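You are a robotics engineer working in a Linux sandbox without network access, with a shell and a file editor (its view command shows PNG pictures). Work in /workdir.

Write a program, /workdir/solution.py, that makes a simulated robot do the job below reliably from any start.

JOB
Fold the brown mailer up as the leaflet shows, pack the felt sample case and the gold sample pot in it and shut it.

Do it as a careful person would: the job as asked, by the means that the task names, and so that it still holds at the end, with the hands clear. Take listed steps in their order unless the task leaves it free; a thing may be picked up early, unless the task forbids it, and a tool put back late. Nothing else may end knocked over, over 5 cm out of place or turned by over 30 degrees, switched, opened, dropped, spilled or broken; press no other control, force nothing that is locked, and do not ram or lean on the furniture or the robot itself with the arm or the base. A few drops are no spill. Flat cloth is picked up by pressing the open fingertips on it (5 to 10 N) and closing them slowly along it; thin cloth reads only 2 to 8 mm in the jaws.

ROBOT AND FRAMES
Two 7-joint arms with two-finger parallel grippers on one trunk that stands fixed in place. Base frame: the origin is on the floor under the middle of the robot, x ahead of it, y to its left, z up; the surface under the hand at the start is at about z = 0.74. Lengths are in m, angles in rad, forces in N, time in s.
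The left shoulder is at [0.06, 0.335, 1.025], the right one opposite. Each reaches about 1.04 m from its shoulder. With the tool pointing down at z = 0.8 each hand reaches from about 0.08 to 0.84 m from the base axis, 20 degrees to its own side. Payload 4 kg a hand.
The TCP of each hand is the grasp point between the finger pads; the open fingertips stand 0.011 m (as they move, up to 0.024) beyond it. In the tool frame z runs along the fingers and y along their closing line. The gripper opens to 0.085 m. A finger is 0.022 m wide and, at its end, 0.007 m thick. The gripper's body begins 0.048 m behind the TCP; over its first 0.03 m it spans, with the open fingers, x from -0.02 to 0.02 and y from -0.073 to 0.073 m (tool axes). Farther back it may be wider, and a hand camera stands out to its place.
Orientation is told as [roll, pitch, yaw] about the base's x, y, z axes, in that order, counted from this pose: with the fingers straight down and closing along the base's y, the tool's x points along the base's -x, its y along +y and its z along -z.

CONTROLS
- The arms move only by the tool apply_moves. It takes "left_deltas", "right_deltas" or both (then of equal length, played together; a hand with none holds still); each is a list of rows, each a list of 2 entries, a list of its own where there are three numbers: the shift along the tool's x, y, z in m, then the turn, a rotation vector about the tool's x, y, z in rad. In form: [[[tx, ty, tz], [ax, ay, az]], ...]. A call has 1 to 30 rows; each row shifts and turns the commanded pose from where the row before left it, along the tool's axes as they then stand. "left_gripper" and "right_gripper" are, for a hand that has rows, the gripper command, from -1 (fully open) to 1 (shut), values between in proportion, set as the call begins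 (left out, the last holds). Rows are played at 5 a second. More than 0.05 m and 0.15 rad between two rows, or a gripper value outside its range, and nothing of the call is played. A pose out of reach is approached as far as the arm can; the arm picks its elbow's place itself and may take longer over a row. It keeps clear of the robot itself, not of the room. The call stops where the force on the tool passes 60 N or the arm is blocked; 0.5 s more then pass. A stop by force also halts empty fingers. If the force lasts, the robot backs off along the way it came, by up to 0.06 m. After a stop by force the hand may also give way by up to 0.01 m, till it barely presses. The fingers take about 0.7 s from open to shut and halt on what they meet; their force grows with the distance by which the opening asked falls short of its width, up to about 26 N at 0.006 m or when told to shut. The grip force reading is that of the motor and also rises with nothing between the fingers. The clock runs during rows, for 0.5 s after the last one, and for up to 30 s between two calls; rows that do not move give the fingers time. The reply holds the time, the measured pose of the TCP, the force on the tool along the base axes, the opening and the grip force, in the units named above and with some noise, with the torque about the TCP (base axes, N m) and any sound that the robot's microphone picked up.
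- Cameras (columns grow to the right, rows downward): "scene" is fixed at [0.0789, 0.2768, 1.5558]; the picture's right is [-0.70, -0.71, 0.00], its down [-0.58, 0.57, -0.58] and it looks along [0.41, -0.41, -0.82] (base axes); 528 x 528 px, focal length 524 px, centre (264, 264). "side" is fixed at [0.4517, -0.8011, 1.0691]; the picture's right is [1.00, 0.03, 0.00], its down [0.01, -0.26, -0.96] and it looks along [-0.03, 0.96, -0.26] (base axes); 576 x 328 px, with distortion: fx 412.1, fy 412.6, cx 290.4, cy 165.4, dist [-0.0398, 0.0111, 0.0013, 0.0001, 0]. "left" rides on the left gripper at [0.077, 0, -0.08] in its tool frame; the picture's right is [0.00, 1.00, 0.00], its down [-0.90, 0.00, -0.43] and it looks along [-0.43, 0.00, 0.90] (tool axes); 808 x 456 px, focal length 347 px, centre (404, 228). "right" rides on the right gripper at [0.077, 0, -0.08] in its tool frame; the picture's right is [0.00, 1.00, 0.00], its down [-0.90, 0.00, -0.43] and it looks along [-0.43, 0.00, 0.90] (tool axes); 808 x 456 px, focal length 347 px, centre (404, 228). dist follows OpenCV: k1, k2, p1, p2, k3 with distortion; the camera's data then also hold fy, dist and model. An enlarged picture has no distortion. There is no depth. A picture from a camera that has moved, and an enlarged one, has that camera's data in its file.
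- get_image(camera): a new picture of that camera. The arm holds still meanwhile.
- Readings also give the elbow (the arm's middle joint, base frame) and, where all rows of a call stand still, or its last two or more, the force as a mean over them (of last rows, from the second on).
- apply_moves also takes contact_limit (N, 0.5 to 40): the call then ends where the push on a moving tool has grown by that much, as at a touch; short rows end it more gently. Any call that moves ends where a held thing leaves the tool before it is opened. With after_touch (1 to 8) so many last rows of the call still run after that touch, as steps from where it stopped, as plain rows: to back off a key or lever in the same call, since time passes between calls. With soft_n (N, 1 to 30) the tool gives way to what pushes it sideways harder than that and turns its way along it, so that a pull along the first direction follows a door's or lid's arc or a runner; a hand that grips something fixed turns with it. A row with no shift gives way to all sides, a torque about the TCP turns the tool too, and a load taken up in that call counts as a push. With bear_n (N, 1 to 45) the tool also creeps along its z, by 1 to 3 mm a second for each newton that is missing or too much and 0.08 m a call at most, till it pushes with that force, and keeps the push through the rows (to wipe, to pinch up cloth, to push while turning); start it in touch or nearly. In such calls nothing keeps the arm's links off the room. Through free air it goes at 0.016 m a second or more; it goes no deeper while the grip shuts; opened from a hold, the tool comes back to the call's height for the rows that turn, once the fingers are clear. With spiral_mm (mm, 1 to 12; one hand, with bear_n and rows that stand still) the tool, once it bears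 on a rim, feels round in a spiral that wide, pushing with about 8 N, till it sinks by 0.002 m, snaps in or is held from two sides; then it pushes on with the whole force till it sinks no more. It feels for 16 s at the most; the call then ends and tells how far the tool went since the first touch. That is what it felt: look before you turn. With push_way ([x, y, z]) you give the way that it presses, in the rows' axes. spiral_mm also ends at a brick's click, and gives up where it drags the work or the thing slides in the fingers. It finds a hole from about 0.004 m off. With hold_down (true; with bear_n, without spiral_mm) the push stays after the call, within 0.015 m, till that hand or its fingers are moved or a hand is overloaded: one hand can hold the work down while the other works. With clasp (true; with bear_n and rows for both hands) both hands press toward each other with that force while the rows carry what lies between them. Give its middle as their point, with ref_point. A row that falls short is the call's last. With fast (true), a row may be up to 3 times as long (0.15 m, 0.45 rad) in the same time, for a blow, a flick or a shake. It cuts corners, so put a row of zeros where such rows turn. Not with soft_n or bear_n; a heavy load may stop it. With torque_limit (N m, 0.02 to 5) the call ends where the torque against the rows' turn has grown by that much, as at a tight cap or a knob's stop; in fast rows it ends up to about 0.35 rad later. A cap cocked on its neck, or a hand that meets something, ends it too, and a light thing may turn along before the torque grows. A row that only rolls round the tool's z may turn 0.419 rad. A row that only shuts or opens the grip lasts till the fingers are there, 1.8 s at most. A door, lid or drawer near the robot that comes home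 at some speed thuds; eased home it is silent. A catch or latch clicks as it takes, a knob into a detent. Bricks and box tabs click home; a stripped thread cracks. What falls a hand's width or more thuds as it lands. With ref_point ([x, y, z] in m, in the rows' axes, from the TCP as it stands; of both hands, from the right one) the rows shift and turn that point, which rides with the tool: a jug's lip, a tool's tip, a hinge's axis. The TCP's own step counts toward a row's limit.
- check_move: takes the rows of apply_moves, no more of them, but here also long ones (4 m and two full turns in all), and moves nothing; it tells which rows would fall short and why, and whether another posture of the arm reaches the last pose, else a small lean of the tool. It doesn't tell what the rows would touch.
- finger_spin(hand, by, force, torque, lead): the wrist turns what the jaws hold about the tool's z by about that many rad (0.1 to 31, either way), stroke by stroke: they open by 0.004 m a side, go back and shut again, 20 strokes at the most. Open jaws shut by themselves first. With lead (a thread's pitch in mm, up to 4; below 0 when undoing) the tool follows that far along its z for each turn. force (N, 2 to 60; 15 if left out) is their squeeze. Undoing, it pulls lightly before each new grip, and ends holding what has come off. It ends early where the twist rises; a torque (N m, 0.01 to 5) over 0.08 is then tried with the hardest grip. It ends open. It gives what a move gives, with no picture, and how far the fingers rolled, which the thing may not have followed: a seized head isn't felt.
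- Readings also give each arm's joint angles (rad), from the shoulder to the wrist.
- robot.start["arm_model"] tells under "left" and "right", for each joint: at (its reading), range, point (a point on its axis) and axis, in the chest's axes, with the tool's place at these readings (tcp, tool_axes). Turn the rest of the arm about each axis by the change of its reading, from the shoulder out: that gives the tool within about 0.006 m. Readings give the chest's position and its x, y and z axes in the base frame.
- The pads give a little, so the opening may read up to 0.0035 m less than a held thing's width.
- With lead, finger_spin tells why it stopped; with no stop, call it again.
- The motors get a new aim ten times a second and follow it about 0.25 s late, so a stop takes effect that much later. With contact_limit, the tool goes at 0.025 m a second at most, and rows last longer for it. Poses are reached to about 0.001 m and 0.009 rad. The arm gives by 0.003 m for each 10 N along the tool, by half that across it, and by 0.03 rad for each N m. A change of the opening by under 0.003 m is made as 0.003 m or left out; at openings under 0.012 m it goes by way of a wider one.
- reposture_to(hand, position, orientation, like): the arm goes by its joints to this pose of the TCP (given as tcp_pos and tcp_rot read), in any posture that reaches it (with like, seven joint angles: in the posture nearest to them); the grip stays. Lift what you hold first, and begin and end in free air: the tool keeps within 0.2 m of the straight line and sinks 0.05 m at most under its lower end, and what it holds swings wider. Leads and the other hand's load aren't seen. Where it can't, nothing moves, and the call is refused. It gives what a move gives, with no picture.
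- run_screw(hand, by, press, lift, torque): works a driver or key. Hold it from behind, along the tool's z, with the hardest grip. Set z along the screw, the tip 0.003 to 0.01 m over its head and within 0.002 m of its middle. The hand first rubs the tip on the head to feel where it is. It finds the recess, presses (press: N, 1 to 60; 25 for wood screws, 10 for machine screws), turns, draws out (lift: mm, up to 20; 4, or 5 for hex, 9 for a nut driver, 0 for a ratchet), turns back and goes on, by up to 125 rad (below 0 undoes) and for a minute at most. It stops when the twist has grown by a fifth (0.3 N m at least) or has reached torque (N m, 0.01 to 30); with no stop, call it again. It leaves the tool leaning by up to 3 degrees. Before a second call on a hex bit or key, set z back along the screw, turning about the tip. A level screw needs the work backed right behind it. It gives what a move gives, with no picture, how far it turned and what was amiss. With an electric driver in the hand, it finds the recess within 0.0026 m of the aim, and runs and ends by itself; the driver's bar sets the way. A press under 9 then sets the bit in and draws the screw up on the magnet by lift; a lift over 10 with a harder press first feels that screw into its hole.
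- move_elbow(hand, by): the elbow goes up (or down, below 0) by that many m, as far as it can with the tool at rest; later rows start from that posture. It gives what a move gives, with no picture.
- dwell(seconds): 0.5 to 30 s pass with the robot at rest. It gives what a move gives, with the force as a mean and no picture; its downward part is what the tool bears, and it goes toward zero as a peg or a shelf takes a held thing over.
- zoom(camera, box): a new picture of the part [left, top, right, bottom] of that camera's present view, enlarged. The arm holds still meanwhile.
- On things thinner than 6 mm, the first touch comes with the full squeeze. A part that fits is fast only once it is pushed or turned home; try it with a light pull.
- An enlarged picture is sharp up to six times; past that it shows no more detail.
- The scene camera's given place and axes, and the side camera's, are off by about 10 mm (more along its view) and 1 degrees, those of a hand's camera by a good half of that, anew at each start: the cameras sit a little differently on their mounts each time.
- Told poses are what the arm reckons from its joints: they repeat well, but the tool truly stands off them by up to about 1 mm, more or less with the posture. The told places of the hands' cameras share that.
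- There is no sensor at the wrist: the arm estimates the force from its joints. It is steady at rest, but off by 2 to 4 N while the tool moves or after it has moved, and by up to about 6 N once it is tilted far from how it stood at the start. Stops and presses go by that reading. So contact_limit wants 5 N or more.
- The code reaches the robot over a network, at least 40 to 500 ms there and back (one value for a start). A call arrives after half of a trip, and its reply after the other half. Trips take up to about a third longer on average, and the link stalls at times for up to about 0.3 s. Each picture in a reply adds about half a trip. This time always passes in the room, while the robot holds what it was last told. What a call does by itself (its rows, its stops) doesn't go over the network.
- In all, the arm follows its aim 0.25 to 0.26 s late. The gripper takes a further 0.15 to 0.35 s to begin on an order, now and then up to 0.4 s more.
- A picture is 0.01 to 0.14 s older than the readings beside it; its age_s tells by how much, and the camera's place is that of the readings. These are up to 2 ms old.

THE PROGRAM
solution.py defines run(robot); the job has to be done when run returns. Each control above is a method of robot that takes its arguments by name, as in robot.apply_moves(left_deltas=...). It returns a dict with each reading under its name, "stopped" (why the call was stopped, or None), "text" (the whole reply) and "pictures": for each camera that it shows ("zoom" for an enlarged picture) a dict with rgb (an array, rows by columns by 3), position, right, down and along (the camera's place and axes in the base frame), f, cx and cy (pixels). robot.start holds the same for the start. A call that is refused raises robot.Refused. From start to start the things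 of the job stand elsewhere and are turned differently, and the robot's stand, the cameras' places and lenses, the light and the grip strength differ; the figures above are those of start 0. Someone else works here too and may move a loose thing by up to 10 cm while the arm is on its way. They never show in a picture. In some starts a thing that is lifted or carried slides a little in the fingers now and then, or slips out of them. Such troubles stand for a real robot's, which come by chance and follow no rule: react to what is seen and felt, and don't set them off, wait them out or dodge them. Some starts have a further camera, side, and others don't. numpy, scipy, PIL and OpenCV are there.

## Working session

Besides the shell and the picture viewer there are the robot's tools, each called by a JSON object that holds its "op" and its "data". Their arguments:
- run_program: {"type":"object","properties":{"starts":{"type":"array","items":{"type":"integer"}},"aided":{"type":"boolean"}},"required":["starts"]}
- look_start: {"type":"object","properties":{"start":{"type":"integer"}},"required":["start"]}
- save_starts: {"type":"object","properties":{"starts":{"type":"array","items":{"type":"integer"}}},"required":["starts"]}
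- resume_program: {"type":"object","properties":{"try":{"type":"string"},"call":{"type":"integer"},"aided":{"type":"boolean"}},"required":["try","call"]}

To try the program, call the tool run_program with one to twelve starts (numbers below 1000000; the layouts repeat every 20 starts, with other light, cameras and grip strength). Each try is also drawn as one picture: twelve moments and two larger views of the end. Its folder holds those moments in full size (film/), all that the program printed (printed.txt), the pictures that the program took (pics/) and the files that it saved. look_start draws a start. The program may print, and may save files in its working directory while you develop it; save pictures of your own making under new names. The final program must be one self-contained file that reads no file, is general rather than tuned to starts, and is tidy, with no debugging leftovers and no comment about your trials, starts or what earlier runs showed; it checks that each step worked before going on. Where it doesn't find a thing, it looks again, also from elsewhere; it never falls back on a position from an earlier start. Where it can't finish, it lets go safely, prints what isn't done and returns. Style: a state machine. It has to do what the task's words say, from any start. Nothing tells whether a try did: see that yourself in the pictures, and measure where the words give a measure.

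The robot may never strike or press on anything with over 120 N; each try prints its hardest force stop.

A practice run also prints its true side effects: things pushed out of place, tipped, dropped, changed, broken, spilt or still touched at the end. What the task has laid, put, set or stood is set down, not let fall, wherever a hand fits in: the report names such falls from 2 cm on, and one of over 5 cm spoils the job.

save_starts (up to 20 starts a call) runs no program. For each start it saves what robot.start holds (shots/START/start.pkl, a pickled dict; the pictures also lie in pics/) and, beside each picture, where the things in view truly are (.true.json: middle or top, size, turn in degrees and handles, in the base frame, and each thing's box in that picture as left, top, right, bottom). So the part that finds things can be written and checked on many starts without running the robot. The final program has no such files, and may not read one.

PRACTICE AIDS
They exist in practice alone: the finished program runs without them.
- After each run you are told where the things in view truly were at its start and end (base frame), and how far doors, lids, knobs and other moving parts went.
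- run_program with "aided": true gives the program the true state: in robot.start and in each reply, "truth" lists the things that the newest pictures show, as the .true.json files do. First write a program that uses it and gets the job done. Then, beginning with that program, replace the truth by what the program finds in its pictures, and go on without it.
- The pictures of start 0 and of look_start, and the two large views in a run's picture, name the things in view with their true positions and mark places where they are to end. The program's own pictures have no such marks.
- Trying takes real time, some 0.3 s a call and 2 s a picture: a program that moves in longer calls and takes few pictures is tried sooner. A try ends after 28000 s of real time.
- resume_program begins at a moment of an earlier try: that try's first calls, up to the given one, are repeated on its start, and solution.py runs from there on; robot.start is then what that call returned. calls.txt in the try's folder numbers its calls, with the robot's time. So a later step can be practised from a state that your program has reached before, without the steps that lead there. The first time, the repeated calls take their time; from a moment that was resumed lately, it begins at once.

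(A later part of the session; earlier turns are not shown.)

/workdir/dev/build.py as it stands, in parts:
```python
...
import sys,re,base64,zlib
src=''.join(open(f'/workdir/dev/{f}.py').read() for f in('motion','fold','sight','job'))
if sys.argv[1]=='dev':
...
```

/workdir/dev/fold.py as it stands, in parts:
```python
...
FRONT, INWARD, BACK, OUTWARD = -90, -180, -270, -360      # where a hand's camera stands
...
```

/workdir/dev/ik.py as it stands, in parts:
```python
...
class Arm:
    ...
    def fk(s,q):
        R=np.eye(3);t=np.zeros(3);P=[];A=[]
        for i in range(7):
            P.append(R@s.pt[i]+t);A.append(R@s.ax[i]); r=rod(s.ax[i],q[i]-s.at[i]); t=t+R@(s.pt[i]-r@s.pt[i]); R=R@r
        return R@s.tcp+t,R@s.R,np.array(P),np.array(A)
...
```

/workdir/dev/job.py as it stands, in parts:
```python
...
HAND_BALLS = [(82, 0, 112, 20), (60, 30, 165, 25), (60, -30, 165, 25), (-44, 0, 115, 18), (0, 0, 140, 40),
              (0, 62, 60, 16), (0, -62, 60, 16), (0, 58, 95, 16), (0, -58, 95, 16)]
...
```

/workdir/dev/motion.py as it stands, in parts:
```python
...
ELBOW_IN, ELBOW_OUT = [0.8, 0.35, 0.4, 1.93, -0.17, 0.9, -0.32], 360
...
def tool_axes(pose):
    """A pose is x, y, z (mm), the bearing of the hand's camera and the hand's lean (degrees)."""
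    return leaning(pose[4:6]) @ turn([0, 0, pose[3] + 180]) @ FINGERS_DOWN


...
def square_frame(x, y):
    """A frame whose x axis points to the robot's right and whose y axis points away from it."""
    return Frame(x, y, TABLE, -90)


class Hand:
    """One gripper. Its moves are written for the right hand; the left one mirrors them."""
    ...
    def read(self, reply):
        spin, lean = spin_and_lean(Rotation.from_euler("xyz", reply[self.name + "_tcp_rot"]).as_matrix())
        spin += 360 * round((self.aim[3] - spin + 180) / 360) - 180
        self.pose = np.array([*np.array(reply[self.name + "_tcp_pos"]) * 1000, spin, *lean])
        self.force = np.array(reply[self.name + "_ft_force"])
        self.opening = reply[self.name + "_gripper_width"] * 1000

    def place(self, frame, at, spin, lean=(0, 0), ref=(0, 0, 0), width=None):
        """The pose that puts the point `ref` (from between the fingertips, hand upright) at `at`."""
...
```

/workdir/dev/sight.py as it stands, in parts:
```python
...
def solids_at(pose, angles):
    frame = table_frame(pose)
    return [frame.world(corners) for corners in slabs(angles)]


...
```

```bash
cd /workdir; for s in 115 116; do echo == $s; cat runs/037_start$s/log.txt | grep -v "^  roll" | bash /tmp/lg | grep -v "hardest press" | awk '/^2 /{p=1} /^5 /{p=0} p' | head -42 | cut -c1-170; done
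```

```text
== 115
2 re the blank #75 t118 [372 -56] -89.0 0  L[-1,0,2]w60 R[0,0,0]w61 E235 q6 [0.4 0.2]
  lifted   #86 t138 [381 -58] -88.0 0 front9 L[-1,3,31]w86 R[1,0,0]w85 E263 q6 [0.5 0.2]
    see #91 True 1 [-0.1  1.3  0. ] n239 e1.4 b0.001 d0.1 0.4s front(0,9)
  lifted   #94 t153 [382 -59] -88.0 0 front67 L[1,3,31]w86 R[-4,0,3]w86 E133 q6 [0.5 0.2]
3 e front wall #99 t157 [382 -59] -88.0 0 front31 L[0,3,32]w87 R[2,0,1]w85 E133 q6 [0.5 0.4]
  lifted   #105 t170 [374 -58] -89.0 0 front31 tuck15 L[-2,1,30]w88 R[1,0,-1]w85 E133 q6 [0.5 1.1]
  pinched  #109 t176 [372 -58] -89.0 0 front31 tuck52 L[-3,1,31]w88 R[19,0,17]w2 E132 q6 [0.5 1.2]
  swung    #116 t192 [348 -59] -89.0 0 front30 L[-5,1,34]w52 R[1,1,0]w0 E233 q6 [0.3 0.6]
TROUBLE the lid did not stay
trouble    #123 t199 [348 -59] -89.0 0 front30 tuck17 L[-6,1,34]w52 R[1,-1,1]w40 E233 q6 [0.3 1.2]
    q [ 0.4  0.6  0.1  2.2 -1.   0.3 -1. ] [ 0.2  0.4  0.2  1.5 -0.3  1.2 -1.4]
  lifted   #144 t231 [348 -59] -89.0 0 front30 lid3 tuck65 L[-6,6,33]w86 R[5,0,0]w85 E325 q6 [0.4 0.8]
  pinched  #148 t238 [348 -59] -89.0 0 front30 tuck78 L[-5,5,32]w86 R[1,0,4]w3 E157 q6 [0.4 1.1]
  swung    #155 t254 [348 -58] -89.0 0 front30 back126 lid7 tuck-28 L[-3,0,32]w52 R[1,2,3]w3 E261 q6 [0.2 0.7]
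  behind   #161 t268 [348 -58] -89.0 0 front30 back58 tuck4 L[-4,0,32]w52 R[0,-1,0]w0 E261 q6 [0.2 1.2]
  creased  #167 t277 [348 -59] -89.0 0 front30 back163 rbe-77 lbe-77 L[-4,0,31]w52 R[13,-2,34]w0 E259 q6 [0.2 0.7]
4 he back wall #172 t284 [347 -59] -89.0 0 back92 rbe-37 lbe-37 L[-3,0,32]w52 R[1,0,1]w0 E260 q6 [0.2 0.8]
== 116
2 re the blank #48 t61 [368 -54] -88.0 0  L[0,1,-2]w60 R[-1,2,1]w60 E311 q6 [0.4 0.3]
  lifted   #59 t77 [368 -54] -88.0 0  L[-4,8,31]w86 R[-2,3,0]w85 E275 q6 [0.5 0.2]
  lifted   #67 t92 [368 -54] -88.0 0  L[-4,7,32]w86 R[-1,1,0]w85 E147 q6 [0.5 0.2]
  lifted   #76 t106 [368 -55] -88.0 0  L[-4,7,31]w86 R[-2,1,0]w85 E147 q6 [0.5 0.2]
TROUBLE the front wall does not come off the table
trouble    #83 t110 [368 -55] -88.0 0  L[-4,7,32]w86 R[-2,1,0]w85 E147 q6 [0.5 0.4]
    q [ 0.7  0.8  0.1  1.8 -0.8  0.5 -1.5] [-0.1  0.2 -0.2  2.1 -0.3  0.8 -1.4]
2 re the blank #93 t121 [368 -52] -87.0 0  L[0,2,1]w85 R[-1,2,3]w85 E309 q6 [0.5 0.8]
  lifted   #104 t136 [368 -52] -87.0 0  L[-3,8,33]w86 R[-1,2,0]w85 E162 q6 [0.4 0.2]
  # 112 stopped in row 10 (right hand): the force on the tool passed its limit at 60 N
TROUBLE stopped in row 10 (right hand): the force on the tool passed its limit at 60 N
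trouble    #113 t148 [368 -53] -87.0 0  L[2,4,5]w86 R[-4,1,1]w85 E162 q6 [0.4 0.2]
    q [ 0.6  0.8  0.   1.8 -0.7  0.4 -1.5] [ 0.9  0.6  0.   2.3  0.1  0.2 -2.5]
2 re the blank #123 t158 [369 -53] -87.0 0  L[2,0,0]w85 R[0,2,1]w85 E313 q6 [0.5 0.2]
  lifted   #134 t174 [369 -53] -87.0 0  L[-4,7,31]w86 R[-3,2,0]w85 E171 q6 [0.4 0.2]
  lifted   #143 t189 [370 -53] -87.0 0  L[-2,6,32]w86 R[-2,2,2]w85 E171 q6 [0.4 0.2]
  lifted   #151 t202 [371 -53] -87.0 0  L[-4,6,30]w86 R[-2,2,0]w85 E171 q6 [0.4 0.2]
TROUBLE the front wall does not come off the table
trouble    #157 t206 [371 -53] -87.0 0  L[-4,6,32]w86 R[-1,2,2]w85 E171 q6 [0.4 0.4]
    q [ 0.6  0.8 -0.   1.8 -0.7  0.4 -1.6] [ 0.3  0.2  0.3  2.1 -0.4  0.9 -1.2]
2 re the blank #166 t216 [370 -51] -87.0 0  L[2,2,0]w85 R[-1,1,1]w85 E314 q6 [0.5 0.8]
  lifted   #176 t232 [371 -51] -87.0 0  L[-4,8,32]w86 R[-2,1,0]w85 E176 q6 [0.4 0.2]
  lifted   #184 t244 [378 -53] -87.0 0 front54 L[0,5,32]w86 R[-16,-3,11]w86 E175 q6 [0.4 0.2]
3 e front wall #189 t248 [378 -53] -87.0 0 front23 L[0,6,32]w86 R[-3,3,0]w85 E175 q6 [0.4 0.4]
  lifted   #196 t258 [375 -53] -87.0 0 front23 tuck60 L[-1,5,33]w86 R[6,0,5]w86 E175 q6 [0.4 1.1]
  pinched  #200 t264 [375 -53] -87.0 0 front23 tuck77 L[-1,5,32]w86 R[-1,-1,7]w3 E174 q6 [0.4 1.2]
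  swung    #207 t278 [375 -54] -87.0 0 front23 back124 lid9 tuck-29 L[-2,2,33]w54 R[-2,4,7]w3 E269 q6 [0.2 0.6]
  # 213 stopped in row 19 (left hand): the force on the tool passed its limit at 60 N
TROUBLE stopped in row 19 (left hand): the force on the tool passed its limit at 60 N
trouble    #214 t290 [356 -51] -91.0 0 front23 back49 tuck19 L[1,4,6]w50 R[1,-1,2]w0 E269 q6 [0.2 1.2]
    q [ 0.3  0.6 -0.1  2.3 -0.7  0.2 -1.3] [ 0.4  1.2 -0.1  0.6 -0.1  1.8 -0.4]
  # 217 right hand out of reach, row 2 (row 2: joint 6 at its end ; short by 0.03 m and 0.035 rad)
    see #222 True 2 [-0.6  0.7 -0.1] n150 e0.9 b0.024 d0.1 0.9s tuck(5,19)
  behind   #227 t313 [321 -50] -114.0 0 front23 back56 tuck19 L[-4,3,32]w54 R[0,-1,3]w0 E289 q6 [0.3 0.7]
  creased  #233 t321 [321 -49] -114.0 0 front23 back160 rbe-62 lbe-62 L[-4,4,32]w54 R[6,-12,36]w0 E242 q6 [0.5 0.6]
4 he back wall #238 t327 [321 -49] -114.0 0 rbe-32 lbe-32 L[-6,3,32]w54 R[0,1,2]w0 E242 q6 [0.5 0.8]
  # 245 right hand out of reach, row 4 (row 4: joint 4 at its end ; short by 0.01 m and 0.0 rad)
TROUBLE the right hand does not reach
trouble    #246 t338 [321 -49] -114.0 0 rbe-32 lbe-32 L[2,1,0]w0 R[-1,1,1]w0 E302 q6 [0.5 0.5]
    q [ 0.6  0.5  0.2  2.1 -0.4  0.5 -1.7] [-0.5  0.3 -1.1  2.5  0.5  0.5 -2.6]
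  # 255 right hand out of reach, row 4 (row 4: joint 4 at its end ; short by 0.01 m and 0.0 rad)
TROUBLE the right hand does not reach
```

```bash
cd /workdir; cat > dev/k6.py <<'E'
import sys; sys.path.insert(0,'dev')
src=''.join(open(f'/workdir/dev/{f}.py').read() for f in('motion','fold','sight','job')); exec(src)
from ik import *
def solve(a,pose,like):
    R=tool_axes(pose); p=pose[:3]/1000
    def f(q):
        c,C,P,A=a.fk(q); return np.r_[(c-p)*100,30*Rotation.from_matrix(R@C.T).as_rotvec(),0.1*(q-like)]
    return least_squares(f,np.clip(like,a.rng[:,0]+.01,a.rng[:,1]-.01),bounds=a.rng.T).x
ang={'back':90,'front':90}
for side in 'left','right':
  a=Arm(side); h=Hand(side)
  for x in 425,462:
    F=square_frame(x,-55); sol=solids_at(F.pose,ang); pts=np.array([p+t*(q-p) for s in sol for p in s for q in s for t in np.linspace(0,1,7)])
    for spin in BACK,FRONT:
      for at,lean in ((215,-60,170),(14,-12)),((215,-60,170),(8,-22)),((215,-60,255),(8,-22)),((215,-80,200),(0,-25)),((215,-80,255),(0,-25)):
        pose=h.place(F,at,spin,lean,width=0); q7=2.44+np.radians(spin+90)
        q0=solve(a,pose,np.array([0.3,0.3,-0.5,2.2,-2.6,-0.5,(q7+2*np.pi)%(2*np.pi)-np.pi]) if side=='left' else np.array([-0.3,0.4,-0.2,2.2,2.9,-0.4,(q7+2*np.pi)%(2*np.pi)-np.pi]))
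        like=np.r_[ELBOW_IN[:6],q7] if side=='left' and spin==BACK else np.r_[q0[:4],0,0.5,q7]
        q1=solve(a,pose,like); dev=0; gap=999; low=0
        for t in np.linspace(0,1,21):
            c,C,P,A=a.fk(q0+t*(q1-q0)); c=c*1000; dev=max(dev,np.linalg.norm(c-pose[:3])); low=min(low,c[2]-pose[2])
            B=np.array(HAND_BALLS+[(0,0,0,15),(0,45,10,12),(0,-45,10,12)]); w=c+(B[:,:3]*[1,1,-1]+[0,0,15])@C.T; gap=min(gap,(np.linalg.norm(w[:,None]-pts,axis=2).min(1)-B[:,3]).min())
        print(side,x,spin,at,lean,q0.round(1),q1.round(1),f'dev{dev:.0f} low{low:.0f} gap{gap:.0f} E{a.fk(q0)[2][3,1]*1000:.0f}>{a.fk(q1)[2][3,1]*1000:.0f}'.replace('  ',' '))
E
python dev/k6.py | sed 's/  */ /g' | grep -E " 462 | 425 -270" | cut -c1-150
```

```text
left 425 -270 (215, -60, 170) (14, -12) [-0.6 0.2 -1.1 2.2 -3.1 -0.5 2.6] [ 0.7 0.1 0.4 2.3 -0.3 0.6 -0.1] dev149 low-0 gap54 E382>317
left 425 -270 (215, -60, 170) (8, -22) [ 0.2 0. -0.4 2.4 -2.8 -0.4 2.3] [ 0.9 0. 0.3 2.4 0.3 0.4 -0.8] dev114 low-0 gap70 E334>331
left 425 -270 (215, -60, 255) (8, -22) [ 0.4 -0.1 -0.2 2.2 -3.1 -0.7 2.5] [ 0.8 -0.2 0.2 2.2 0.2 0.7 -0.8] dev219 low-0 gap132 E357>381
left 425 -270 (215, -80, 200) (0, -25) [ 0.3 -0. -0.5 2.3 -2.6 -0.6 1.9] [ 1. -0. 0.1 2.3 0.6 0.7 -1.3] dev197 low-7 gap84 E341>348
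left 425 -270 (215, -80, 255) (0, -25) [ 0.3 -0.1 -0.5 2.2 -2.8 -0.8 2.2] [ 0.9 -0.1 0. 2.2 0.4 0.9 -1.1] dev251 low-5 gap138 E353>378
left 462 -270 (215, -60, 170) (14, -12) [-0.4 0.2 -0.9 2.2 -3.1 -0.5 2.7] [ 0.6 0.1 0.3 2.2 -0.4 0.6 0. ] dev158 low-0 gap56 E378>301
left 462 -270 (215, -60, 170) (8, -22) [ 0.1 0.1 -0.4 2.3 -2.8 -0.4 2.3] [ 0.9 0.1 0.4 2.3 0.1 0.4 -0.6] dev111 low-0 gap69 E331>308
left 462 -270 (215, -60, 255) (8, -22) [ 0.4 -0.1 -0.1 2.1 -3.1 -0.7 2.6] [ 0.8 -0.1 0.3 2.1 0.1 0.7 -0.6] dev213 low-0 gap127 E346>357
left 462 -270 (215, -80, 200) (0, -25) [ 0.3 0. -0.5 2.2 -2.6 -0.6 2. ] [ 1. 0. 0.2 2.3 0.5 0.6 -1.1] dev186 low-4 gap84 E332>327
left 462 -270 (215, -80, 255) (0, -25) [ 0.2 -0.1 -0.5 2.1 -2.8 -0.8 2.2] [ 0.9 -0.1 0.1 2.1 0.4 0.8 -1. ] dev240 low-3 gap140 E343>357
left 462 -90 (215, -60, 170) (14, -12) [-0.4 0.2 -0.9 2.2 -3.1 -0.5 -0.5] [-0.5 0.2 -0.9 2.2 0.1 0.5 2.6] dev163 low-0 gap57 E377>382
left 462 -90 (215, -60, 170) (8, -22) [ 0.1 0.1 -0.4 2.3 -2.8 -0.4 -0.8] [ 0.2 0.1 -0.3 2.3 0.3 0.4 2.4] dev114 low-0 gap70 E330>328
left 462 -90 (215, -60, 255) (8, -22) [ 0.4 -0.1 -0.1 2.1 -3.1 -0.7 -0.6] [ 0.4 -0.1 -0.1 2.1 0.1 0.7 2.6] dev210 low-0 gap125 E345>346
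left 462 -90 (215, -80, 200) (0, -25) [ 0.3 0. -0.5 2.2 -2.6 -0.6 -1.2] [ 0.3 0. -0.4 2.2 0.6 0.6 2. ] dev187 low-5 gap84 E332>332
left 462 -90 (215, -80, 255) (0, -25) [ 0.3 -0.1 -0.5 2.1 -2.8 -0.8 -0.9] [ 0.2 -0.1 -0.5 2.1 0.4 0.8 2.2] dev235 low-2 gap140 E343>342
right 425 -270 (215, -60, 170) (14, -12) [-1.1 0.1 -1.3 2.3 3.1 -0.6 3.1] [-1.3 0.3 -1.5 2.3 0.2 0.6 -0.3] dev177 low-0 gap57 E-384>-465
right 425 -270 (215, -60, 170) (8, -22) [ 0.5 -0.1 0.4 2.5 3.1 -0.4 3.1] [ 0.7 -0.1 0.6 2.5 -0.1 0.4 -0. ] dev112 low0 gap89 E-355>-364
right 425 -270 (215, -60, 255) (8, -22) [ 0.2 -0.3 0.1 2.3 3.1 -0.7 3.1] [ 0.4 -0.3 0.2 2.3 -0. 0.7 -0.1] dev224 low-0 gap121 E-359>-379
right 425 -270 (215, -80, 200) (0, -25) [-0.3 -0.3 -0.6 2.4 3.1 -0.5 3. ] [-0.2 -0.2 -0.4 2.4 0. 0.5 -0.3] dev152 low-0 gap91 E-298>-319
right 425 -270 (215, -80, 255) (0, -25) [-0.2 -0.3 -0.4 2.3 3.1 -0.7 3. ] [-0. -0.3 -0.3 2.3 0. 0.7 -0.3] dev224 low-0 gap123 E-302>-331
right 462 -270 (215, -60, 170) (14, -12) [-0.8 0.2 -0.9 2.2 3.1 -0.6 3.1] [-1.1 0.3 -1.2 2.2 0.1 0.6 -0.1] dev180 low-0 gap59 E-383>-440
right 462 -270 (215, -60, 170) (8, -22) [ 0.9 -0. 0.8 2.4 3.1 -0.4 3.1] [ 0.9 -0. 0.9 2.4 -0.3 0.4 0.2] dev111 low0 gap89 E-343>-338
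right 462 -270 (215, -60, 255) (8, -22) [ 0.3 -0.2 0.1 2.2 3.1 -0.7 3.1] [ 0.4 -0.2 0.3 2.2 -0.1 0.7 -0.1] dev217 low0 gap120 E-353>-362
right 462 -270 (215, -80, 200) (0, -25) [-0.6 -0.2 -0.8 2.4 3.1 -0.5 3. ] [-0.5 -0.1 -0.7 2.4 0. 0.5 -0.2] dev141 low-0 gap96 E-292>-307
right 462 -270 (215, -80, 255) (0, -25) [-0.4 -0.2 -0.5 2.2 3.1 -0.7 3. ] [-0.2 -0.2 -0.4 2.2 -0. 0.7 -0.2] dev211 low-0 gap124 E-297>-316
right 462 -90 (215, -60, 170) (14, -12) [-0.4 0.1 -0.4 2.2 2.8 -0.6 0.3] [-1. 0.3 -1.1 2.2 0. 0.6 3.1] dev179 low-1 gap68 E-358>-429
right 462 -90 (215, -60, 170) (8, -22) [-0.3 0. -0.3 2.4 2.8 -0.4 0.2] [-1.1 0.1 -1.2 2.4 -0. 0.4 3.1] dev105 low-0 gap83 E-337>-368
right 462 -90 (215, -60, 255) (8, -22) [-0.1 -0.2 -0.1 2.2 2.9 -0.7 0.1] [ 0.5 -0.2 0.3 2.2 -0.1 0.7 3.1] dev219 low-0 gap127 E-329>-367
right 462 -90 (215, -80, 200) (0, -25) [-0.6 -0.2 -0.8 2.4 3.1 -0.5 -0.1] [-0.5 -0.1 -0.7 2.4 0. 0.5 2.9] dev141 low-0 gap92 E-292>-307
right 462 -90 (215, -80, 255) (0, -25) [-0.4 -0.3 -0.5 2.2 3.1 -0.7 -0.1] [-0.2 -0.2 -0.4 2.2 -0. 0.7 2.9] dev210 low-0 gap124 E-297>-316
```

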